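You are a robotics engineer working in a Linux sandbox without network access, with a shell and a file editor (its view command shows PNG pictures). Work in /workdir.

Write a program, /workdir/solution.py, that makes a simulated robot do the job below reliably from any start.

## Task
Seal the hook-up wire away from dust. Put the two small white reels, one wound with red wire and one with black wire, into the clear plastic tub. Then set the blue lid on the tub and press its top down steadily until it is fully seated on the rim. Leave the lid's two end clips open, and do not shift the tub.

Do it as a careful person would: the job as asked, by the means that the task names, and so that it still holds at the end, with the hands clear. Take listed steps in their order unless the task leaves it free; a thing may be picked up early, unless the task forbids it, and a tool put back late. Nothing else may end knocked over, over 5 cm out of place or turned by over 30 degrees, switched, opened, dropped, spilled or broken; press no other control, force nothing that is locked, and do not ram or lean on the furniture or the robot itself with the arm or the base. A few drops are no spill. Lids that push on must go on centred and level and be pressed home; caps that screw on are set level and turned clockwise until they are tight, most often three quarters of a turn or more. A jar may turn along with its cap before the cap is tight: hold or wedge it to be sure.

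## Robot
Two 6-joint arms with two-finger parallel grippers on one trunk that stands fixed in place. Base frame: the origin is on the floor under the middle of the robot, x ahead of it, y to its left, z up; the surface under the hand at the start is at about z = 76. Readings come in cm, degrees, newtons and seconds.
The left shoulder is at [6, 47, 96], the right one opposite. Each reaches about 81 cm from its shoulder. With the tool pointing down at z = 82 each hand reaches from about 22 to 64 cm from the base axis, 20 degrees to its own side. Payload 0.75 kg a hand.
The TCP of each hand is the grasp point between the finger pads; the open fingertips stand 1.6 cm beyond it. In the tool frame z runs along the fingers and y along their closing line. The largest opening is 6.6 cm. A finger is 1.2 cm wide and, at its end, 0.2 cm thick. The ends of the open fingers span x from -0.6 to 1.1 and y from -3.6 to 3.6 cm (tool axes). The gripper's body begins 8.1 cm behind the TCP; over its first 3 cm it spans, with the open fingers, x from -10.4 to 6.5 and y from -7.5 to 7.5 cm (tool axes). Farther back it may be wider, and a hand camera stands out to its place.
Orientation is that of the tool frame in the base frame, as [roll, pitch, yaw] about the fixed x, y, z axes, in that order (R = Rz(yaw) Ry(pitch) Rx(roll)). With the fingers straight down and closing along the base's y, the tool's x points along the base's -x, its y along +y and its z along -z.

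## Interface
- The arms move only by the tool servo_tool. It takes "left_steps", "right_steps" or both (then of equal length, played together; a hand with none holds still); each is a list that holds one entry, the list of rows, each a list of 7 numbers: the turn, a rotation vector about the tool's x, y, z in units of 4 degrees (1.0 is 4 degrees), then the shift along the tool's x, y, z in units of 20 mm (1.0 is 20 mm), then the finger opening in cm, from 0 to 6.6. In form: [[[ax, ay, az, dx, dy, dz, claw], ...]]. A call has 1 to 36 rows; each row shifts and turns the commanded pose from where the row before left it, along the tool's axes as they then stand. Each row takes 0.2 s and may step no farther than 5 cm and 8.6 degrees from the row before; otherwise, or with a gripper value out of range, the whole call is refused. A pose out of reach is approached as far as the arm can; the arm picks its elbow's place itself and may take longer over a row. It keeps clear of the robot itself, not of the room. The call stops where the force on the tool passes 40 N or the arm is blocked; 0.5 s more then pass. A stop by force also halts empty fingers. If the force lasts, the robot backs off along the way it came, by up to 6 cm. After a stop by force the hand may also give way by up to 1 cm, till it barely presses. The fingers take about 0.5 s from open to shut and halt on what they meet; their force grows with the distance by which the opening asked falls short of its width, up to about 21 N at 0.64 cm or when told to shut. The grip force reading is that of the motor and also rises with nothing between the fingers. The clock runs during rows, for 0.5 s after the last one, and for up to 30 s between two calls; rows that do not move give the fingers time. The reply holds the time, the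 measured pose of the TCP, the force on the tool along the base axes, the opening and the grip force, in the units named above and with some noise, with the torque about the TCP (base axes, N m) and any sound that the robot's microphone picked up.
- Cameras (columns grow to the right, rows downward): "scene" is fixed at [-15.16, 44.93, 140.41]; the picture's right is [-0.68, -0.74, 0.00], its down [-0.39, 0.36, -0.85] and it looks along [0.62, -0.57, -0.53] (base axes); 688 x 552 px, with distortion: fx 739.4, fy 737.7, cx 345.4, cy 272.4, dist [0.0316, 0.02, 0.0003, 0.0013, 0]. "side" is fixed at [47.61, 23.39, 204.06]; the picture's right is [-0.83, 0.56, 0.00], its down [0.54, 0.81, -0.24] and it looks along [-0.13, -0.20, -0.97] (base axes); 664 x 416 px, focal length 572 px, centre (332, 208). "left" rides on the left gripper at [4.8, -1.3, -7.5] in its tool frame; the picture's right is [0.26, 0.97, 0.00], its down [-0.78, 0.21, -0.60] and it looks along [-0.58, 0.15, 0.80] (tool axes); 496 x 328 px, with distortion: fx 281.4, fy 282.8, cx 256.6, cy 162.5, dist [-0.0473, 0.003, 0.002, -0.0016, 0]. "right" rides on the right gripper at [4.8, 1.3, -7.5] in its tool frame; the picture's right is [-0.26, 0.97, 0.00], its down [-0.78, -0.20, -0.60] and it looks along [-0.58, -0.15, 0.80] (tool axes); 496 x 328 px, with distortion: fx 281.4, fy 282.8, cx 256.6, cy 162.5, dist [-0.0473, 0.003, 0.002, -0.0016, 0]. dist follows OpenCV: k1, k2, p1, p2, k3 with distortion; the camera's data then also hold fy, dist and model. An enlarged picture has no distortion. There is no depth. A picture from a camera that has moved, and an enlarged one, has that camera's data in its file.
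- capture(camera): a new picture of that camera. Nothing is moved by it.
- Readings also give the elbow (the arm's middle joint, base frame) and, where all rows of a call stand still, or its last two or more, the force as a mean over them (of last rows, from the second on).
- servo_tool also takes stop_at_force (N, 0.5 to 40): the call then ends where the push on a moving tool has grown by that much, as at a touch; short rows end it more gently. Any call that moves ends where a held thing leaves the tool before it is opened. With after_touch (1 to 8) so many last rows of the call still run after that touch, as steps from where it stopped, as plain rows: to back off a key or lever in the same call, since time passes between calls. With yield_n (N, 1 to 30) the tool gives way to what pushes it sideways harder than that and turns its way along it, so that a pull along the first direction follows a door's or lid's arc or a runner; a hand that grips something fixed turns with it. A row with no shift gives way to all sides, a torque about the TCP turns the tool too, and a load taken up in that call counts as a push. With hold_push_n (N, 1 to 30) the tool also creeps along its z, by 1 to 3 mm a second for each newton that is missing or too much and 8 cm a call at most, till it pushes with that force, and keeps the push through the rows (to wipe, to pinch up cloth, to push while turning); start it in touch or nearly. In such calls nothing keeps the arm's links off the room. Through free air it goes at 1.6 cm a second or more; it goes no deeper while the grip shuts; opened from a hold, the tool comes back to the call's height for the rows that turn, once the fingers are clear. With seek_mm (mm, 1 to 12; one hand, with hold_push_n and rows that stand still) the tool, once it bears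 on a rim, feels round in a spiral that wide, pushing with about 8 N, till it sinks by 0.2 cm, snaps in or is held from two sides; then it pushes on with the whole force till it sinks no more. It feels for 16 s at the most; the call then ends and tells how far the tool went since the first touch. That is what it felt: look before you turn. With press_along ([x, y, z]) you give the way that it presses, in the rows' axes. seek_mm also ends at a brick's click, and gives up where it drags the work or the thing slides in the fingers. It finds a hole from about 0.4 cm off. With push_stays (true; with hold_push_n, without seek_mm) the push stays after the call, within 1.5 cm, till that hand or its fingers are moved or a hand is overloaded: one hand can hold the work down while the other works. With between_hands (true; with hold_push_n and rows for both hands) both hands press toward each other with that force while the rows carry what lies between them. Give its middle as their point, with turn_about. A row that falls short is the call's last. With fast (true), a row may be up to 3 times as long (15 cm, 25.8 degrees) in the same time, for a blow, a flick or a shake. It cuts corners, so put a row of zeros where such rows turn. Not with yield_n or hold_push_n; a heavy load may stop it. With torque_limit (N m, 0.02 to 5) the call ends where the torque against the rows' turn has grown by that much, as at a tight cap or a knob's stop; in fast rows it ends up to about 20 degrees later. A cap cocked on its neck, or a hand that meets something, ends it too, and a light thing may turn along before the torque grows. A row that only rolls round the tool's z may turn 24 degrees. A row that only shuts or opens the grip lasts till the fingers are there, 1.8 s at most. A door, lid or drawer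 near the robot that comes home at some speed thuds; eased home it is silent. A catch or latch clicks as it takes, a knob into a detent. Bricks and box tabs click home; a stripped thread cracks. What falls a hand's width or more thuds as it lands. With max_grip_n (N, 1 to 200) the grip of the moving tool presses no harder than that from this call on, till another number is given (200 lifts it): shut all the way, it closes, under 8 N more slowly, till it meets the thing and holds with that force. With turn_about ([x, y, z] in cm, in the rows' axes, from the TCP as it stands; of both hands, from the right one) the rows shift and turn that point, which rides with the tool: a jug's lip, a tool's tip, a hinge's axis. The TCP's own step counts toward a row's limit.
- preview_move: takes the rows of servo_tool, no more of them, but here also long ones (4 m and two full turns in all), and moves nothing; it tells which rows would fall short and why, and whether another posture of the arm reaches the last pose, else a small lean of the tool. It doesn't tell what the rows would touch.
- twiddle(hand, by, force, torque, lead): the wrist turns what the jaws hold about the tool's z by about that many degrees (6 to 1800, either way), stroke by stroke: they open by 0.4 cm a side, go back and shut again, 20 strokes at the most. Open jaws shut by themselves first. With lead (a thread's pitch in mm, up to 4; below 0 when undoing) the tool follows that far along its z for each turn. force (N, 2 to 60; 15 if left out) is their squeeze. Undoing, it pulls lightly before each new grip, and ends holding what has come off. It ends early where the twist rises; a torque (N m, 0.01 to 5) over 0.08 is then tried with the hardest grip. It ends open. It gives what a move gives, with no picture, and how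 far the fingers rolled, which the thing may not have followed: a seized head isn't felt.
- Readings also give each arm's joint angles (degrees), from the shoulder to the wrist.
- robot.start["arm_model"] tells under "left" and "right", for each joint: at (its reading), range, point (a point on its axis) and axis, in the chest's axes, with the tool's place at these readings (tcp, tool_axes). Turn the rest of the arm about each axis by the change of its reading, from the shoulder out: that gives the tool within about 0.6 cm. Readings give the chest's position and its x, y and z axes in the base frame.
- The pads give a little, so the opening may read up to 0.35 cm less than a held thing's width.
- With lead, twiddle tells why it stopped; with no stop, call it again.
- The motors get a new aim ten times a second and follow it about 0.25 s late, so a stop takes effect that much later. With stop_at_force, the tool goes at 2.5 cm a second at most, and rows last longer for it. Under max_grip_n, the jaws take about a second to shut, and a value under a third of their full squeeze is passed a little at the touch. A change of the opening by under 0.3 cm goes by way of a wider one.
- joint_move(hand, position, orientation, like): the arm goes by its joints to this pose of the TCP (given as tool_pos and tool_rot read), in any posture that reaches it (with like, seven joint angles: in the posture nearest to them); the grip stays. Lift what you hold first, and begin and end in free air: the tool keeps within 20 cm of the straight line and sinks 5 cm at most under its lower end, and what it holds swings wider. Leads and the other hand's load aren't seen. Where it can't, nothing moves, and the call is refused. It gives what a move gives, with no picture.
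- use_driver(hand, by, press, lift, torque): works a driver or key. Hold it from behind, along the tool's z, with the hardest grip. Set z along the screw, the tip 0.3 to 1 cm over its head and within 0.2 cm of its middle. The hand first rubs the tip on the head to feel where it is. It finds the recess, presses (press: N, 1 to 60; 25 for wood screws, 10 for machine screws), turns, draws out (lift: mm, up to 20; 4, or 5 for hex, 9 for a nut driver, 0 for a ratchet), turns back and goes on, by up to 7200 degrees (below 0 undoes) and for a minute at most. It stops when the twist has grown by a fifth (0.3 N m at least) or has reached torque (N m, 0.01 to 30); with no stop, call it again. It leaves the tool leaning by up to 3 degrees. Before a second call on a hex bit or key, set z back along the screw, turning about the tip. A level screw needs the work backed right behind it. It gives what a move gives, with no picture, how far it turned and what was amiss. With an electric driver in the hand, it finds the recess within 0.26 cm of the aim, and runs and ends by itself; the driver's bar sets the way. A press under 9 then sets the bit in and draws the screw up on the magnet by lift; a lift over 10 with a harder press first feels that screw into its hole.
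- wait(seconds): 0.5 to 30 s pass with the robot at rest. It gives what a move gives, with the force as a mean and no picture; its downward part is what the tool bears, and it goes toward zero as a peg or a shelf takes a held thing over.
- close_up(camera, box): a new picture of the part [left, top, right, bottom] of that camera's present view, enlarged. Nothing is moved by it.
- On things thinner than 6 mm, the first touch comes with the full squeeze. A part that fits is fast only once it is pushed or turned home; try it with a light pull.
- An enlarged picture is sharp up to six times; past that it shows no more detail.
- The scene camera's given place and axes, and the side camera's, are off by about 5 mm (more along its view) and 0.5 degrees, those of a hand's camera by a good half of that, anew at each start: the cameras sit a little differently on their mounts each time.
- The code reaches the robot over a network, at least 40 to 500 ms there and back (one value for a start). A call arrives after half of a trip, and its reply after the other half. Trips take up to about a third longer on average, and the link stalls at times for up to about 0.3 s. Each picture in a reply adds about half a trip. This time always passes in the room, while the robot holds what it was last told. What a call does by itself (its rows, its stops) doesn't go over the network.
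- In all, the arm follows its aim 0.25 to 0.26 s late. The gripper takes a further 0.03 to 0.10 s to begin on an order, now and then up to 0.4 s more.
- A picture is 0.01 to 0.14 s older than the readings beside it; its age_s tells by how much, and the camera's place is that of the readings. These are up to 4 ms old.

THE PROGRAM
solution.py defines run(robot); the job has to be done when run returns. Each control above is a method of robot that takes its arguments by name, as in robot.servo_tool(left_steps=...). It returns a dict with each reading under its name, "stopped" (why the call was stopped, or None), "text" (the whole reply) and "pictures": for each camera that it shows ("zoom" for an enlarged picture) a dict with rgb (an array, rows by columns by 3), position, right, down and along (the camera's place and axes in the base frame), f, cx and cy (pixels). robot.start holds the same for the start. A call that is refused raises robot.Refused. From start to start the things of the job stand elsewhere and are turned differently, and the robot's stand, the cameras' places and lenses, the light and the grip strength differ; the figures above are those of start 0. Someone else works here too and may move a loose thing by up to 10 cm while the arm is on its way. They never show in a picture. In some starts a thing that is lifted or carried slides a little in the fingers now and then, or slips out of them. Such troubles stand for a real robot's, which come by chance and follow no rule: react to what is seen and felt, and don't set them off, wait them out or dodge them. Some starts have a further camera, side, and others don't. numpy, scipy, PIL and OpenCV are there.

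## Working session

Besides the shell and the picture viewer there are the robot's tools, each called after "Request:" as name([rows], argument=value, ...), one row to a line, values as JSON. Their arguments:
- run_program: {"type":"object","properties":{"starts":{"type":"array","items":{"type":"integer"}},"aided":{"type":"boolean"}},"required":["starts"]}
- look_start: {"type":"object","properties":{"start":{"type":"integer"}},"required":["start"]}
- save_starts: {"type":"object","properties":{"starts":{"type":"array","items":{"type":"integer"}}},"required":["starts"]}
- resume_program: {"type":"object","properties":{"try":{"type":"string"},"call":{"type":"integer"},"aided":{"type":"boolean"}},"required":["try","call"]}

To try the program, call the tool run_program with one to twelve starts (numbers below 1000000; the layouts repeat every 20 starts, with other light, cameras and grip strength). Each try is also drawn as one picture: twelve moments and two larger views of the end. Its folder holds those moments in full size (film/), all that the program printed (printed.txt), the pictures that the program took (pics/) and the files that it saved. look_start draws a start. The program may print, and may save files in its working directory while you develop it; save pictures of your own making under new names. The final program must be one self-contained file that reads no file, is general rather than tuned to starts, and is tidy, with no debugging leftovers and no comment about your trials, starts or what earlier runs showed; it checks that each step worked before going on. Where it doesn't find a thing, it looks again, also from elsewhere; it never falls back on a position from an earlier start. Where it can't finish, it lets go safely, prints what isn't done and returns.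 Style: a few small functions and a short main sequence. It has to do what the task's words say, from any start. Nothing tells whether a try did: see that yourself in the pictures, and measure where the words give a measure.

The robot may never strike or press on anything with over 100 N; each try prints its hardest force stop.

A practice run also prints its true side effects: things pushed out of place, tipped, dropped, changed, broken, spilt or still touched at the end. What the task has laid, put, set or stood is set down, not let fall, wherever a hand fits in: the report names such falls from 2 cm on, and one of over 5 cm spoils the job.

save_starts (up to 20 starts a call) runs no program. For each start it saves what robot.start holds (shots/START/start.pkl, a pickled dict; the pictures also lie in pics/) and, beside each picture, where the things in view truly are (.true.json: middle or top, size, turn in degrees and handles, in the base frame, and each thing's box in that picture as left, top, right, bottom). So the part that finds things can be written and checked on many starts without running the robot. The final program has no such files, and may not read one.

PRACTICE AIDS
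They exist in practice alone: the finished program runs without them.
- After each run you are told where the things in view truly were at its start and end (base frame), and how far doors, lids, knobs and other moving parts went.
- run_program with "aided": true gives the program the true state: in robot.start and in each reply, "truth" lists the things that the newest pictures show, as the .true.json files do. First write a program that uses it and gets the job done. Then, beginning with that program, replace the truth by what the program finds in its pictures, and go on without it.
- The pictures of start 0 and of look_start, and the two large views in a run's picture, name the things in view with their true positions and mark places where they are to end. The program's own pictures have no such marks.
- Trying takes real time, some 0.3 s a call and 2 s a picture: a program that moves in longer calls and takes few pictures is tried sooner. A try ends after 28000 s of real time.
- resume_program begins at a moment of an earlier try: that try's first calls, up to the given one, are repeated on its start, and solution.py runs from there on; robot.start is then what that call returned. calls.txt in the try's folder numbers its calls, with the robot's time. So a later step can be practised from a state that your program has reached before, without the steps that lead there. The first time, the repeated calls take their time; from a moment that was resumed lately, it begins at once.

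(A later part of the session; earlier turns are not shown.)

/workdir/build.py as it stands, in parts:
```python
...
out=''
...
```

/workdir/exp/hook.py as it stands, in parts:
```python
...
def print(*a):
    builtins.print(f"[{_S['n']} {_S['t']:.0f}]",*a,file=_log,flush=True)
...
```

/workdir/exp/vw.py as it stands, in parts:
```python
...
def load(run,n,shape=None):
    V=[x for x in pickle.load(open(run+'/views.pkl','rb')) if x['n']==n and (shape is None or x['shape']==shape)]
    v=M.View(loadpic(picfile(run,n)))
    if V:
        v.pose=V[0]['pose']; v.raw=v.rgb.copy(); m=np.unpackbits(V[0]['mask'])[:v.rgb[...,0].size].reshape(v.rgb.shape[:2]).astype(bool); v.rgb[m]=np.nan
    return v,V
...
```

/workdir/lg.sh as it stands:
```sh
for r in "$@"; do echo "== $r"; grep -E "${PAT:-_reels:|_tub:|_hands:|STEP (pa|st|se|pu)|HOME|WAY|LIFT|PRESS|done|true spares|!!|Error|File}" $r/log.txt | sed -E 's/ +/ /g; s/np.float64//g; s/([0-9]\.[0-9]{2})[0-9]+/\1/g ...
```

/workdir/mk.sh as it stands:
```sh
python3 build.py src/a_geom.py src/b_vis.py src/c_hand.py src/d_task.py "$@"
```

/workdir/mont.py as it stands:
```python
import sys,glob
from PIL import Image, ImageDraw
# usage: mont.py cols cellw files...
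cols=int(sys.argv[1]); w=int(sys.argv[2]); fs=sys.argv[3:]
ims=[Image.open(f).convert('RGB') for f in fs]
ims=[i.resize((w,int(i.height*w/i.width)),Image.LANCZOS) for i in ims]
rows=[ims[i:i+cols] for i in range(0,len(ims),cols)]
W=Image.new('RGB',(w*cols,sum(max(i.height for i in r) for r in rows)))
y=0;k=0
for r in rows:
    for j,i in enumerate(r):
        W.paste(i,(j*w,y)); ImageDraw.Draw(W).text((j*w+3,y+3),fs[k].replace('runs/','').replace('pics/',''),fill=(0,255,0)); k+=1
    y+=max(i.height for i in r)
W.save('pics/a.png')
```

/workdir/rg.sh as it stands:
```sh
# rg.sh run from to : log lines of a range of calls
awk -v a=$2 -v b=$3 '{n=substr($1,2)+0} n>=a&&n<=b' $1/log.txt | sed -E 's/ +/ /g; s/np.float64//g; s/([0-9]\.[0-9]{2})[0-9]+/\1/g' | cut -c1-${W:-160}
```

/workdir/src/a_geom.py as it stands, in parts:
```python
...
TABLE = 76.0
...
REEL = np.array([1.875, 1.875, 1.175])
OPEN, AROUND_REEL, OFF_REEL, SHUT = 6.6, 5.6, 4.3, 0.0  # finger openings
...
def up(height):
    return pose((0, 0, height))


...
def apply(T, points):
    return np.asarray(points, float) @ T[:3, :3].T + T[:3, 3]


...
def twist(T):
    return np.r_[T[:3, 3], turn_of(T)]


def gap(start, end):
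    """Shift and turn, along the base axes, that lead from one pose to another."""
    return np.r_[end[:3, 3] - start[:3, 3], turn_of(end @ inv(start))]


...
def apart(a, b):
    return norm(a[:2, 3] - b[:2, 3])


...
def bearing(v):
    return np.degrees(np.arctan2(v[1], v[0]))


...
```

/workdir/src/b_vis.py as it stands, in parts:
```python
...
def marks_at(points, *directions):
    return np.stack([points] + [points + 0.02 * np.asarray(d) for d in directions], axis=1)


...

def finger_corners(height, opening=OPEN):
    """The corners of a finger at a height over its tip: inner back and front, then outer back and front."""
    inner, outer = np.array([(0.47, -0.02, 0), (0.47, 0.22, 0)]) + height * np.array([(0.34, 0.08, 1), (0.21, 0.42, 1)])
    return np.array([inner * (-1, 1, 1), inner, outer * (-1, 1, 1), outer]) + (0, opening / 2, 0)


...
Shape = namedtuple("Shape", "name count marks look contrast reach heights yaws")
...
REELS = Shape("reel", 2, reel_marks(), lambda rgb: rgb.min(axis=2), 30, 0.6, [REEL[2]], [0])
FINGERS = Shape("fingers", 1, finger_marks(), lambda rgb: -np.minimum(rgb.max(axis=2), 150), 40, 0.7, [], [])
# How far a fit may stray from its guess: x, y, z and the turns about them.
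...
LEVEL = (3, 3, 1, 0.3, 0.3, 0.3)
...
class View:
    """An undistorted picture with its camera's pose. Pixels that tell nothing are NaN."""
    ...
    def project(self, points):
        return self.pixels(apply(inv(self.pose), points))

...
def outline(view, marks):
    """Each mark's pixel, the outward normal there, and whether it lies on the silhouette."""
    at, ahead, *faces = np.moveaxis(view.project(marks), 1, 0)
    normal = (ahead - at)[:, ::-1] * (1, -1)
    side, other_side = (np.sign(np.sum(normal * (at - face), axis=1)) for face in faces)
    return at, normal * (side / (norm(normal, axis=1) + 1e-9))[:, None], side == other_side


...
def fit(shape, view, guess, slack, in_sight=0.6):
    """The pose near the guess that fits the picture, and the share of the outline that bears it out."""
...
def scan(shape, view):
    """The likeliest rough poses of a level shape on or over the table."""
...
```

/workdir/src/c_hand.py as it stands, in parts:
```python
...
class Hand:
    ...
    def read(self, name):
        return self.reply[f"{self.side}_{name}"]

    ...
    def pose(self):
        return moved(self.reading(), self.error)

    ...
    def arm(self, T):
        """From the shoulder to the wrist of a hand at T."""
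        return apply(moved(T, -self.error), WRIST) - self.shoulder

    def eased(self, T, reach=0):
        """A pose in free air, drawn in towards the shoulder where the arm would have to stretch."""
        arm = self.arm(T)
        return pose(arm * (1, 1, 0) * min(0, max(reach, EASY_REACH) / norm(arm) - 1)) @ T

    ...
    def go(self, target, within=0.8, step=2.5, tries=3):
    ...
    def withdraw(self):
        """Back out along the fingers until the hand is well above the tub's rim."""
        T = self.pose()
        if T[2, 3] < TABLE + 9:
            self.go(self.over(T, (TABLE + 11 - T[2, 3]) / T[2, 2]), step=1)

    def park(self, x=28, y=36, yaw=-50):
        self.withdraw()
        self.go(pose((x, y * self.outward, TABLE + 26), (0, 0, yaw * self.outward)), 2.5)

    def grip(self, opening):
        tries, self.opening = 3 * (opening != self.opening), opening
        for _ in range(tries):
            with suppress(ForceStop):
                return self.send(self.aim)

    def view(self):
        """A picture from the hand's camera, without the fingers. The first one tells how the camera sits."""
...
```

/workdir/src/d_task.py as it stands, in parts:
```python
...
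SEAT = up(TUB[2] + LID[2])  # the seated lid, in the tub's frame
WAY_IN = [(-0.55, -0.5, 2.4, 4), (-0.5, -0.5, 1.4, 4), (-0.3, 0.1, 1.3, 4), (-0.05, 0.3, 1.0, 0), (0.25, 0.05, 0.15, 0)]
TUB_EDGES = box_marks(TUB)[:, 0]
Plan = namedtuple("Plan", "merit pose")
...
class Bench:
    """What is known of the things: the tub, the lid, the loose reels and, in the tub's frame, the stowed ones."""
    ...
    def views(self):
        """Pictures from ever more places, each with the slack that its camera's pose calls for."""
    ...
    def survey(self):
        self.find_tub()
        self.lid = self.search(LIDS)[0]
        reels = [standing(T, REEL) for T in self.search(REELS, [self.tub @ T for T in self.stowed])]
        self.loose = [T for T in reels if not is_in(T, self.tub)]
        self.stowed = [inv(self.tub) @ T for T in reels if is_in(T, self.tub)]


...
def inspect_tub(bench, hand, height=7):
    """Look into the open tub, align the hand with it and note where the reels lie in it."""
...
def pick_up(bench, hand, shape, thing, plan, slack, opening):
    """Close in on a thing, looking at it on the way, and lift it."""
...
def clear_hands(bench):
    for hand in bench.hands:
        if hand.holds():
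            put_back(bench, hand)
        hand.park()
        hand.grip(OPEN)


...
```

View /workdir/runs/019_start29/film.png

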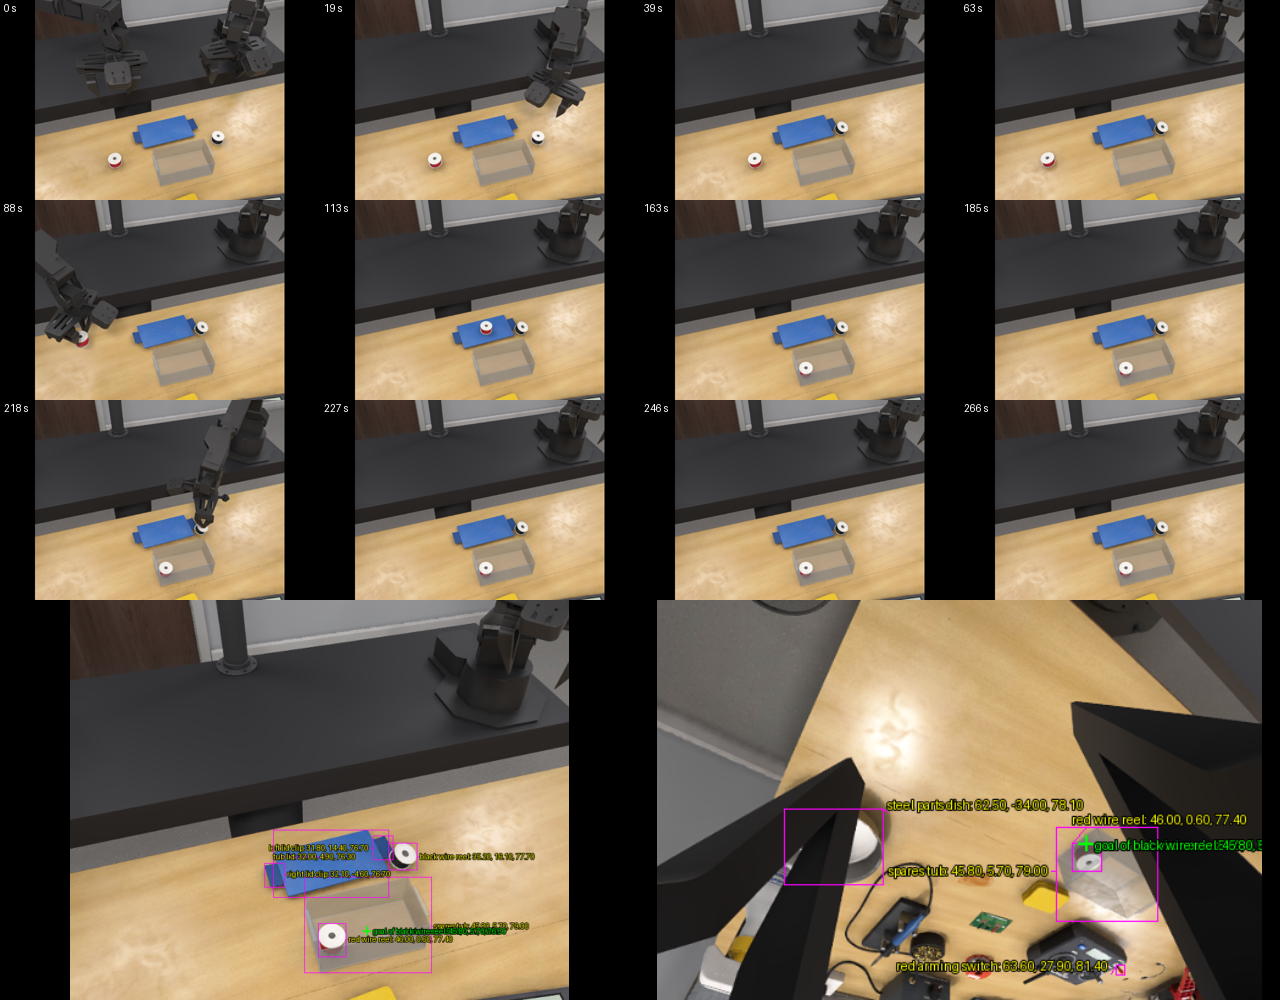

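```bash
cd /workdir && cat > exp/g3.py <<'E'
import sys,glob,pickle,re
sys.path.insert(0,'src')
from d_task import *
np.set_printoptions(precision=2,suppress=True,linewidth=200)
for r in sorted(sum([glob.glob(f'runs/{p}_*') for p in sys.argv[1:]],[])):
    M=pickle.load(open(r+'/moves.pkl','rb')); snap=[int(x) for x in re.findall(r'\[(\d+) \d+\] !!.*snap',open(r+'/log.txt').read())]
    for i,m in enumerate(M[1:],1):
        p=M[i-1]
        if 4.1<p[7]<4.45 and m[7]>6.4 and 81<m[5][2,3]<84:
            print(r[5:],m[0],m[0] in snap,'z',round(p[5][2,3],2),'moved',gap(p[4],m[4])[:3],'lead',gap(p[4],p[3])[:3],p[6],m[6])
E
python3 exp/g3.py 014 017 019
```

```text
014_start0 137 False z 82.51 moved [ 0.03 -0.02  0.03] lead [0.34 0.15 0.31] [-12.5, 11.3, -0.4] [-14.1, 12.2, -0.3]
014_start0 235 False z 82.31 moved [ 0.17 -0.06 -0.01] lead [ 0.33 -0.16  0.04] [-14.8, 11.2, 1.1] [-3.1, 2.3, 3.4]
014_start2 167 False z 82.33 moved [ 0.05  0.   -0.18] lead [ 0.44  0.08 -0.3 ] [-8.2, 12.7, 3.5] [-8.7, 11.4, 2.2]
014_start8 135 False z 82.89 moved [ 0.13  0.06 -0.01] lead [-0.1  -0.04 -0.51] [-15.0, -6.6, 4.3] [-7.4, -2.2, 3.7]
014_start8 186 False z 82.84 moved [-0.   -0.04 -0.04] lead [-0.3  -0.31 -0.82] [5.2, 3.3, 6.2] [-0.5, -0.4, 4.6]
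014_start8 235 False z 82.61 moved [ 0.09  0.02 -0.02] lead [ 0.26 -0.08 -0.44] [-17.2, -7.3, 2.7] [-19.6, -9.1, 1.1]
017_start14 54 False z 82.45 moved [-0.    0.04 -0.18] lead [-0.1   0.08 -0.69] [-9.5, -7.2, 4.0] [15.1, 7.9, 0.9]
017_start14 84 False z 82.14 moved [ 0.01 -0.02 -0.04] lead [-0.23 -0.14 -0.79] [7.9, 4.0, 6.0] [-4.8, -3.2, -2.4]
017_start8 35 False z 82.29 moved [ 0.07 -0.1  -0.03] lead [ 0.03  0.12 -0.03] [-19.9, -7.3, 1.9] [-13.4, -5.8, 1.2]
017_start8 63 True z 82.16 moved [ 0.12  0.02 -0.13] lead [ 0.12  0.2  -0.05] [-17.9, -7.4, 3.6] [-15.4, -7.6, 1.5]
019_start24 103 True z 82.21 moved [-0.03  0.03 -0.16] lead [ 0.17  0.08 -0.49] [-19.0, 17.1, 2.9] [-14.8, 14.0, 1.4]
019_start30 101 False z 82.3 moved [-0.    0.09 -0.13] lead [ 0.08  0.13 -0.53] [-15.4, 11.1, 2.8] [-15.5, 13.3, 1.7]
019_start31 135 False z 82.41 moved [-0.04  0.06 -0.01] lead [-0.14 -0.02 -0.55] [-0.3, -1.7, 5.7] [6.2, 3.6, 0.4]
019_start33 106 True z 82.58 moved [-0.05 -0.24 -0.37] lead [-0.28 -0.07 -1.  ] [-10.9, 7.6, 2.9] [2.5, -0.2, 5.1]
019_start39 125 True z 82.06 moved [-0.02  0.19 -0.03] lead [-0.08  0.25 -0.34] [-8.9, -7.2, 4.5] [-7.5, -6.1, 4.0]
```

```bash
cd /workdir && sed -i 's/(0.25, 0.05, 0.15, 0)\]/(0.25, 0.05, 0.25, 0)]/' src/d_task.py && cat > exp/lay.py <<'E'

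def lay(bench,hand,reel,yaw2):
    inspect_tub(bench,hand)
    yaw=bearing(hand.arm(reel))+70*hand.outward
    pick_up(bench,hand,REELS,reel,lambda b,h,r: Plan(0,pose(r[:3,3],(0,0,yaw))@pose(turn=(0,35,0))),LEVEL,AROUND_REEL)
    T=pose((*reel[:2,3],TABLE+2.3),(0,0,yaw2))@pose(turn=(0,-45,0))
    hand.go(up(8)@T); hand.go(up(2)@T,.3); hand.go(T,.2); hand.grip(OPEN); hand.withdraw()
E
cat > exp/lay2.py <<'E'

def _run(robot):
    bench = Bench(robot); clear_hands(bench); bench.survey(); out=[]
    for hand,reel in zip(bench.hands,sorted(bench.loose,key=lambda T:-T[1,3])):
        _S['hand']=hand; y=bearing(hand.arm(reel))+(20 if hand.side=='left' else 10)
        lay(bench,hand,reel,y)
        for dy,h in ((0,11),(0,4),(30,11),(60,11),(90,11),(-45,11)):
            t=min((_S[n] for n in('red wire reel','black wire reel')),key=lambda t:apart(pose(t['centre']),reel))
            hand.go(hand.eased(pose(t['centre'],(0,0,y+dy*hand.outward))@pose((-2*(h>5),0,h)))); v=hand.view(); out.append((hand.side,v.rgb,v.pose,v.f,v.centre,[t]))
        hand.park()
    for (v,_),c in zip(bench.views(),[c for c in('scene','side') if c in robot.start['pictures']]): out.append((c,v.rgb,v.pose,v.f,v.centre,[_S[n] for n in('red wire reel','black wire reel')]))
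    pickle.dump(out,open('lying.pkl','wb'))
E
sh mk.sh exp/hook.py exp/lay.py exp/lay2.py
```

```text
(no output)
```

Request:
run_program(starts=[25,46], aided=true)

```text
start 25: the program ran to its end; ended at 136 s after 89 calls; force stops 0; side effects: none; picture: runs/020_start25/film.png
truly, at the start (base frame, cm): red wire reel middle [35.5, -8.2, 77.2], turned 123.0 degrees; spares tub middle [46.3, 3.8, 79.0], turned -89.0 degrees; black wire reel middle [37.8, 18.3, 77.2], turned -17.0 degrees; left lid clip middle [32.0, 14.5, 76.7], turned to 99.9 degrees (shut 0.0, open 100.0); tub lid middle [32.0, 5.0, 76.3], turned -90.0 degrees; right lid clip middle [32.0, -4.5, 76.7], turned to 99.9 degrees (shut 0.0, open 100.0); fourth propeller nut middle [55.5, 42.8, 86.9], turned -90.0 degrees; transmitter bind button middle [62.4, 15.7, 80.2], slid to -0.0 (shut 0.0, open 0.2); fourth motor middle [55.5, 42.8, 83.4], turned to 0.0 degrees (shut 0.0, open 360.0); red arming switch middle [63.6, 27.9, 81.4], turned to -22.0 degrees (shut -22.0, open 22.0); sponge middle [57.5, 2.5, 76.9]; yaw stick middle [68.1, 15.9, 82.3], turned to 0.0 degrees (shut -26.0, open 26.0); throttle stick middle [68.1, 26.0, 81.9], turned to -26.0 degrees (shut -26.0, open 26.0); transmitter power switch middle [68.3, 20.9, 81.4], turned to -22.0 degrees (shut -22.0, open 22.0); radio transmitter middle [71.9, 20.4, 78.3], turned -98.0 degrees; jumper pins middle [63.7, 44.9, 76.1], turned -40.0 degrees
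truly, at the end (base frame, cm): red wire reel middle [33.9, -8.1, 77.9], turned 157.0 degrees; spares tub middle [46.3, 3.8, 79.0], turned -89.0 degrees; black wire reel middle [37.1, 18.2, 77.9], turned -113.0 degrees; fourth propeller nut middle [55.5, 42.8, 86.9], turned -90.0 degrees; left lid clip middle [32.0, 14.6, 76.7], turned to 99.9 degrees (shut 0.0, open 100.0); fourth motor middle [55.5, 42.8, 83.4], turned to 0.0 degrees (shut 0.0, open 360.0); tub lid middle [32.0, 5.2, 76.3], turned -90.0 degrees; steel washer middle [60.5, -33.4, 77.5], turned -90.0 degrees; red arming switch middle [63.6, 27.9, 81.4], turned to -22.0 degrees (shut -22.0, open 22.0); right lid clip middle [32.0, -4.3, 76.7], turned to 99.9 degrees (shut 0.0, open 100.0); steel parts dish middle [62.5, -34.0, 78.1], turned -90.0 degrees
truly, parts that move: left lid clip turns from 0 (shut) to 100 (open) degrees: 99.9 at the start, 99.9 to 99.9 on the way, 99.9 at the end; right lid clip turns from 0 (shut) to 100 (open) degrees: 99.9 at the start, 99.8 to 99.9 on the way, 99.9 at the end; transmitter bind button slides from 0 (shut) to 2 (open) mm: -0 at the start, -0 to -0 on the way, -0 at the end; fourth motor turns from 0 (shut) to 360 (open) degrees: 0 at the start, 0 to 0 on the way, 0 at the end; red arming switch turns from -22 (shut) to 22 (open) degrees: -22 at the start, -22 to -22 on the way, -22 at the end; yaw stick turns from -26 (shut) to 26 (open) degrees: 0 at the start, 0 to 0 on the way, 0 at the end; throttle stick turns from -26 (shut) to 26 (open) degrees: -26 at the start, -26 to -26 on the way, -26 at the end; transmitter power switch turns from -22 (shut) to 22 (open) degrees: -22 at the start, -22 to -22 on the way, -22 at the end

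start 46: the program ran to its end; ended at 106 s after 61 calls; force stops 0; side effects: red wire reel is still touched; red wire reel does not stay where it was left; picture: runs/020_start46/film.png
truly, at the start (base frame, cm): red wire reel middle [45.5, -14.7, 77.2], turned 141.0 degrees; spares tub middle [45.0, 5.0, 79.0], turned -90.0 degrees; black wire reel middle [36.0, 20.4, 77.2], turned 90.0 degrees; right lid clip middle [32.0, -4.5, 76.7], turned to 99.9 degrees (shut 0.0, open 100.0); tub lid middle [32.0, 5.0, 76.3], turned -90.0 degrees; left lid clip middle [32.0, 14.5, 76.7], turned to 99.9 degrees (shut 0.0, open 100.0); sponge middle [57.5, 2.5, 76.9]; steel parts dish middle [62.5, -34.0, 78.1], turned -90.0 degrees; transmitter bind button middle [62.4, 15.7, 80.2], slid to -0.0 (shut 0.0, open 0.2)
truly, at the end (base frame, cm): red wire reel middle [46.0, -11.9, 86.2], turned 174.0 degrees; spares tub middle [45.0, 5.0, 79.0], turned -90.0 degrees; black wire reel middle [35.3, 21.4, 77.9], turned 65.0 degrees; right lid clip middle [32.0, -4.5, 76.7], turned to 99.9 degrees (shut 0.0, open 100.0); sponge middle [57.5, 2.5, 76.9]; tub lid middle [32.0, 5.0, 76.3], turned -90.0 degrees; steel parts dish middle [62.5, -34.0, 78.1], turned -90.0 degrees; green power board middle [70.0, 0.0, 76.2], turned -84.0 degrees; left lid clip middle [32.0, 14.5, 76.7], turned to 99.9 degrees (shut 0.0, open 100.0); soldering iron middle [78.8, -15.5, 80.4], turned -90.0 degrees; transmitter bind button middle [62.4, 15.7, 80.2], slid to -0.0 (shut 0.0, open 0.2); iron cord middle [79.2, -17.5, 76.8]; flux remover spray trigger middle [74.2, -33.8, 91.0], turned to -0.0 degrees (shut 0.0, open 20.0); iron stand middle [80.0, -15.5, 78.6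], turned -90.0 degrees; yaw stick middle [68.1, 15.9, 82.3], turned to 0.0 degrees (shut -26.0, open 26.0); flux remover spray middle [74.2, -36.8, 85.7], turned -90.0 degrees
truly, parts that move: right lid clip turns from 0 (shut) to 100 (open) degrees: 99.9 at the start, 99.9 to 99.9 on the way, 99.9 at the end; left lid clip turns from 0 (shut) to 100 (open) degrees: 99.9 at the start, 99.9 to 99.9 on the way, 99.9 at the end; transmitter bind button slides from 0 (shut) to 2 (open) mm: -0 at the start, -0 to -0 on the way, -0 at the end; yaw stick turns from -26 (shut) to 26 (open) degrees: 0 at the start, 0 to 0 on the way, 0 at the end; throttle stick turns from -26 (shut) to 26 (open) degrees: -26 at the start, -26 to -26 on the way, -26 at the end; fourth motor turns from 0 (shut) to 360 (open) degrees: 0 at the start, 0 to 0 on the way, 0 at the end; red arming switch turns from -22 (shut) to 22 (open) degrees: -22 at the start, -22 to -22 on the way, -22 at the end; transmitter power switch turns from -22 (shut) to 22 (open) degrees: -22 at the start, -22 to -22 on the way, -22 at the end
CRASH
```

```bash
cd /workdir && PAT='Error|File|Trouble|!!' sh lg.sh runs/020_* | head; cat > exp/l1.py <<'E'
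import sys,glob,pickle
sys.path.insert(0,'src')
from d_task import *
from PIL import Image
def lying_views():
    for f in sorted(glob.glob('runs/02*/lying.pkl')):
        for c,rgb,P,fo,ce,ts in pickle.load(open(f,'rb')):
            v=View.__new__(View); v.rgb,v.pose,v.f,v.centre=rgb,P,fo,ce
            yield f[5:16]+c,v,ts
def crop(v,at,marks=(),S=200):
    p=v.project(np.array(at)); r=4*v.f/norm(np.array(at)-v.pose[:3,3]); k=S/2/r
    im=cv2.warpAffine(np.nan_to_num(v.rgb).astype(np.uint8),np.array([[k,0,S/2-k*p[0]],[0,k,S/2-k*p[1]]]),(S,S),flags=cv2.INTER_CUBIC)
    for q in marks: cv2.circle(im,tuple(((q-p)*k+S/2).astype(int).tolist()),1,(0,255,0),-1)
    return im
def sheet(ims,n=8):
    ims=ims+[ims[0]*0]*(-len(ims)%n); Image.fromarray(np.vstack([np.hstack(ims[i:i+n]) for i in range(0,len(ims),n)])).save('pics/a.png')
if __name__=='__main__':
    L=[(n,v,t) for n,v,ts in lying_views() for t in ts]
    print([(t['centre'],t['yaw'],t['tilt']) for n,v,t in L if 'scene' in n])
    sheet([crop(v,t['centre']) for n,v,t in L])
E
python3 exp/l1.py
```

```text
== runs/020_start25
== runs/020_start46
 File "solution.py", line 864, in run
 File "solution.py", line 881, in _run
 File "solution.py", line 874, in lay
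 File "solution.py", line 837, in _g
 File "solution.py", line 398, in go
 raise Trouble(f"the {self.side} hand did not get where it was sent")
<run_path>.Trouble: the right hand did not get where it was sent
[([33.9, -8.1, 77.9], 157.0, 90), ([37.1, 18.2, 77.9], -113.0, 90)]
```

View /workdir/pics/a.png

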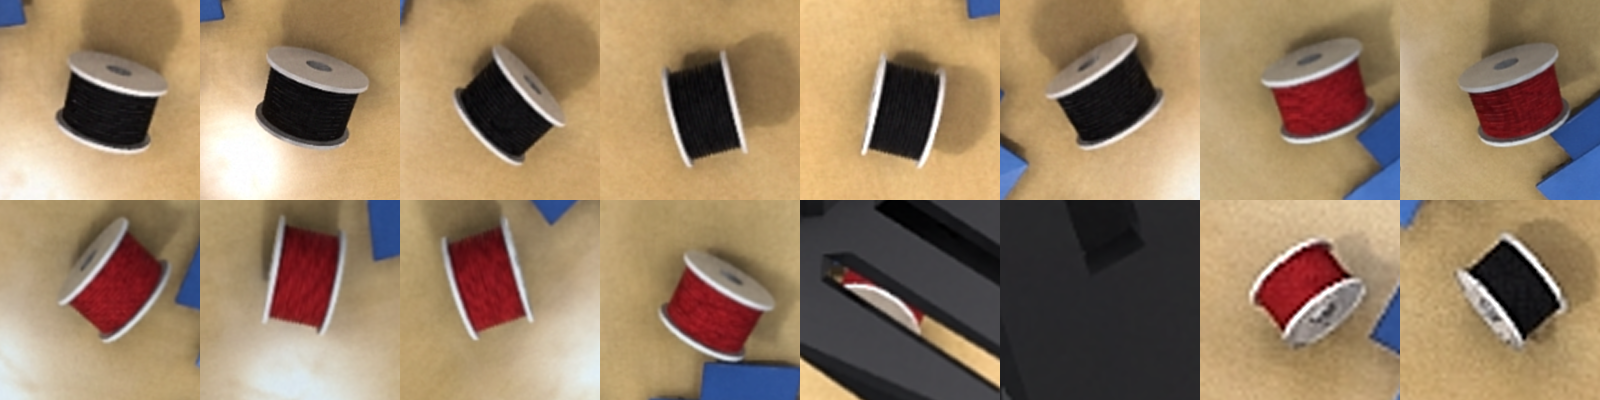

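```bash
cd /workdir && python3 - <<'E'
s=open('src/b_vis.py').read()
s=s.replace('''def finger_corners''','''def wire_marks():
    """The wire of a reel that lies on its side, seen from above. The origin is as high as a standing reel's."""
    out = np.array([pose(turn=(0, a, 0))[:3, 2] for a in range(-180, 180, 15)])
    axis, middle = np.array([0, 1.05, 0]), np.array([0, 0, REEL[0] - REEL[2]])
    facets = out - np.roll(out, 1, axis=0), out - np.roll(out, -1, axis=0)
    sides = [marks_at(middle + 1.7 * out + k * axis, axis, -facets[0], -facets[1]) for k in np.linspace(-0.6, 0.6, 5)]
    top = out[out[:, 2] > 0.4]
    flanges = [marks_at(middle + 1.78 * top + end, np.cross(top, axis), -end, -end) for end in (axis, -axis)]
    return np.concatenate(sides + flanges)


def finger_corners''')
s=s.replace('''FINGERS = Shape''','''LYING = Shape("reel", 2, wire_marks(), lambda rgb: -np.minimum(rgb[..., 1], 120), 50, 0.6, [REEL[2]], range(0, 180, 20))
FINGERS = Shape''')
open('src/b_vis.py','w').write(s)
E
cat > exp/l2.py <<'E'
from l1 import *
import time
np.set_printoptions(precision=1,suppress=True,linewidth=200)
ims=[]
for n,v,ts in lying_views():
    t0=time.time(); F=[fit(LYING,v,g,(3,3,1,.3,.3,20),.5) for g in scan(LYING,v)]
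    s=f'{n} {time.time()-t0:.1f}s '
    for T,sup in F:
        d=min(apart(T,pose(t['centre'])) for t in ts); s+=f"{sup:.2f}{'*' if d<3 else ''} "
        if d<3:
            s+=f'{twist(T)[[0,1,2,5]]} '; at,out,sil=outline(v,apply(T,LYING.marks)); ims.append(crop(v,T[:3,3],at[sil],160))
    print(s)
sheet(ims)
E
cd /workdir && PYTHONPATH=exp:$PYTHONPATH python3 exp/l2.py; cp pics/a.png pics/b.png; ls runs/020_start25/pics | tail -4; python3 mont.py 1 500 $(ls runs/020_start25/pics/*scene.png | tail -1)
```

```text
020_start25left 0.1s 1.00* [37.4 18.5 76.8 67.3] 0.32 0.36 0.36 
020_start25left 0.1s 0.96* [37.  18.6 77.3 67.1] 0.21 0.00 0.11 
020_start25left 0.1s 0.96* [37.4 18.7 76.5 67.1] 0.75 0.29 0.35 
020_start25left 0.1s 1.00* [37.4 18.9 76.3 67.4] 0.36 0.61 0.43 
020_start25left 0.1s 0.68* [37.  18.7 76.  69. ] 0.43 0.21 0.36 
020_start25left 0.1s 1.00* [37.2 18.3 76.5 67.4] 0.50 0.29 0.13 
020_start25right 0.1s 0.82 1.00* [ 33.3  -7.6  76.2 157. ] 0.30 0.54 
020_start25right 0.1s 0.90 1.00* [ 33.4  -7.7  76.8 155.7] 0.00 0.64 
020_start25right 0.1s 1.00* [ 33.4  -7.7  76.  -22.8] 0.36 0.50 0.32 
020_start25right 0.1s 1.00* [ 33.5  -7.9  75.8 -23.1] 0.57 0.22 0.36 
020_start25right 0.1s 1.00* [ 33.4  -8.2  75.8 -23.1] 0.57 0.25 0.27 
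020_start25right 0.1s 0.71 1.00* [ 33.3  -7.5  76.1 156.1] 0.25 0.36 
020_start25scene 0.3s 0.68 0.50 0.43 0.79 
020_start25side 0.2s 1.00* [ 33.3  -8.2  76.5 -22.7] 1.00* [36.4 18.4 75.9 67.8] 0.39 0.61 
107_side.json
107_side.png
108_left.json
108_left.png
```

View /workdir/pics/a.png

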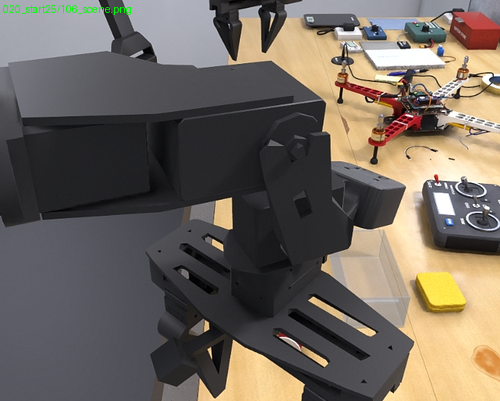

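```bash
cd /workdir && sh rg.sh runs/020_start25 0 9; ls runs/020_start25/pics/*.png | head -12 | xargs -n1 basename | tr '\n' ' '; for r in runs/019_* runs/020_*; do python3 -c "
import json,glob,sys
j=json.load(open('$r/pics/000_scene.json')); print('$r',[round(x) for x in j['position']], len(glob.glob('$r/pics/*scene.png')),len(glob.glob('$r/pics/*side.png')))"; done; python3 - <<'E'
import pickle
for k in range(20):
    s=pickle.load(open(f'shots/{k}/start.pkl','rb')); print(k,[round(x) for x in s['pictures']['scene']['position']],'side' in s['pictures'],end=' | ')
E
python3 mont.py 3 500 $(ls runs/020_start25/pics/*scene.png | head -2) $(ls runs/019_start24/pics/*scene.png | head -2|tail -1)
```

```text
[0 0] true red wire reel [ 35.5 -8.2 77.2 123. 0. ]
[0 0] true spares tub [ 46.3 3.8 79. -89. 0. ]
[0 0] true black wire reel [ 37.8 18.3 77.2 -17. 0. ]
[0 0] true tub lid [ 32. 5. 76.3 -90. 0. ]
[3 6] find tub 0.63 0.69 0.58 0.46
[4 6] find tub 0.99 0.68 0.99 0.51 [45.9 4.06 79.03 0.17 -0.14 91.46]
[5 6] find lid 0.16 0.16 0.19 0.24
[5 6] find lid 0.19 0.19 0.35 0.31
[6 6] find lid 1.00 0.47 0.17 0.18 [31.47 5.15 76.44 -0.22 -0.12 90.12]
[7 6] find reel 0.78 0.65 0.77 0.75
[8 6] find reel 1.00 0.98 0.33 0.40 [35.07 -8.05 77.23 -0.02 0.02 -0.02] [37.31 18.52 77.22 0. 0.01 -0.02]
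000_left.png 000_right.png 000_scene.png 000_side.png 004_scene.png 005_side.png 006_scene.png 007_side.png 008_scene.png 009_side.png 011_left.png 014_left.png runs/019_start24 [62, -54, 138] 13 1
runs/019_start29 [82, -13, 143] 29 1
runs/019_start30 [81, 20, 148] 13 1
runs/019_start31 [77, 16, 151] 19 1
runs/019_start33 [85, 21, 147] 13 1
runs/019_start39 [76, -2, 152] 16 1
runs/020_start25 [28, -57, 134] 5 5
runs/020_start46 [82, 7, 152] 4 1
0 [-15, 45, 140] True | 1 [78, 11, 149] True | 2 [85, 16, 148] True | 3 [83, -23, 143] True | 4 [88, -30, 131] True | 5 [71, 61, 178] True | 6 [106, -41, 166] True | 7 [87, -20, 141] True | 8 [136, -5, 149] True | 9 [33, 58, 145] True | 10 [79, -42, 139] True | 11 [87, 3, 143] True | 12 [90, -4, 137] True | 13 [96, -14, 132] True | 14 [81, -19, 152] True | 15 [90, -18, 140] True | 16 [88, -10, 147] True | 17 [92, -12, 135] True | 18 [76, -35, 137] True | 19 [57, 52, 133] True | 
```

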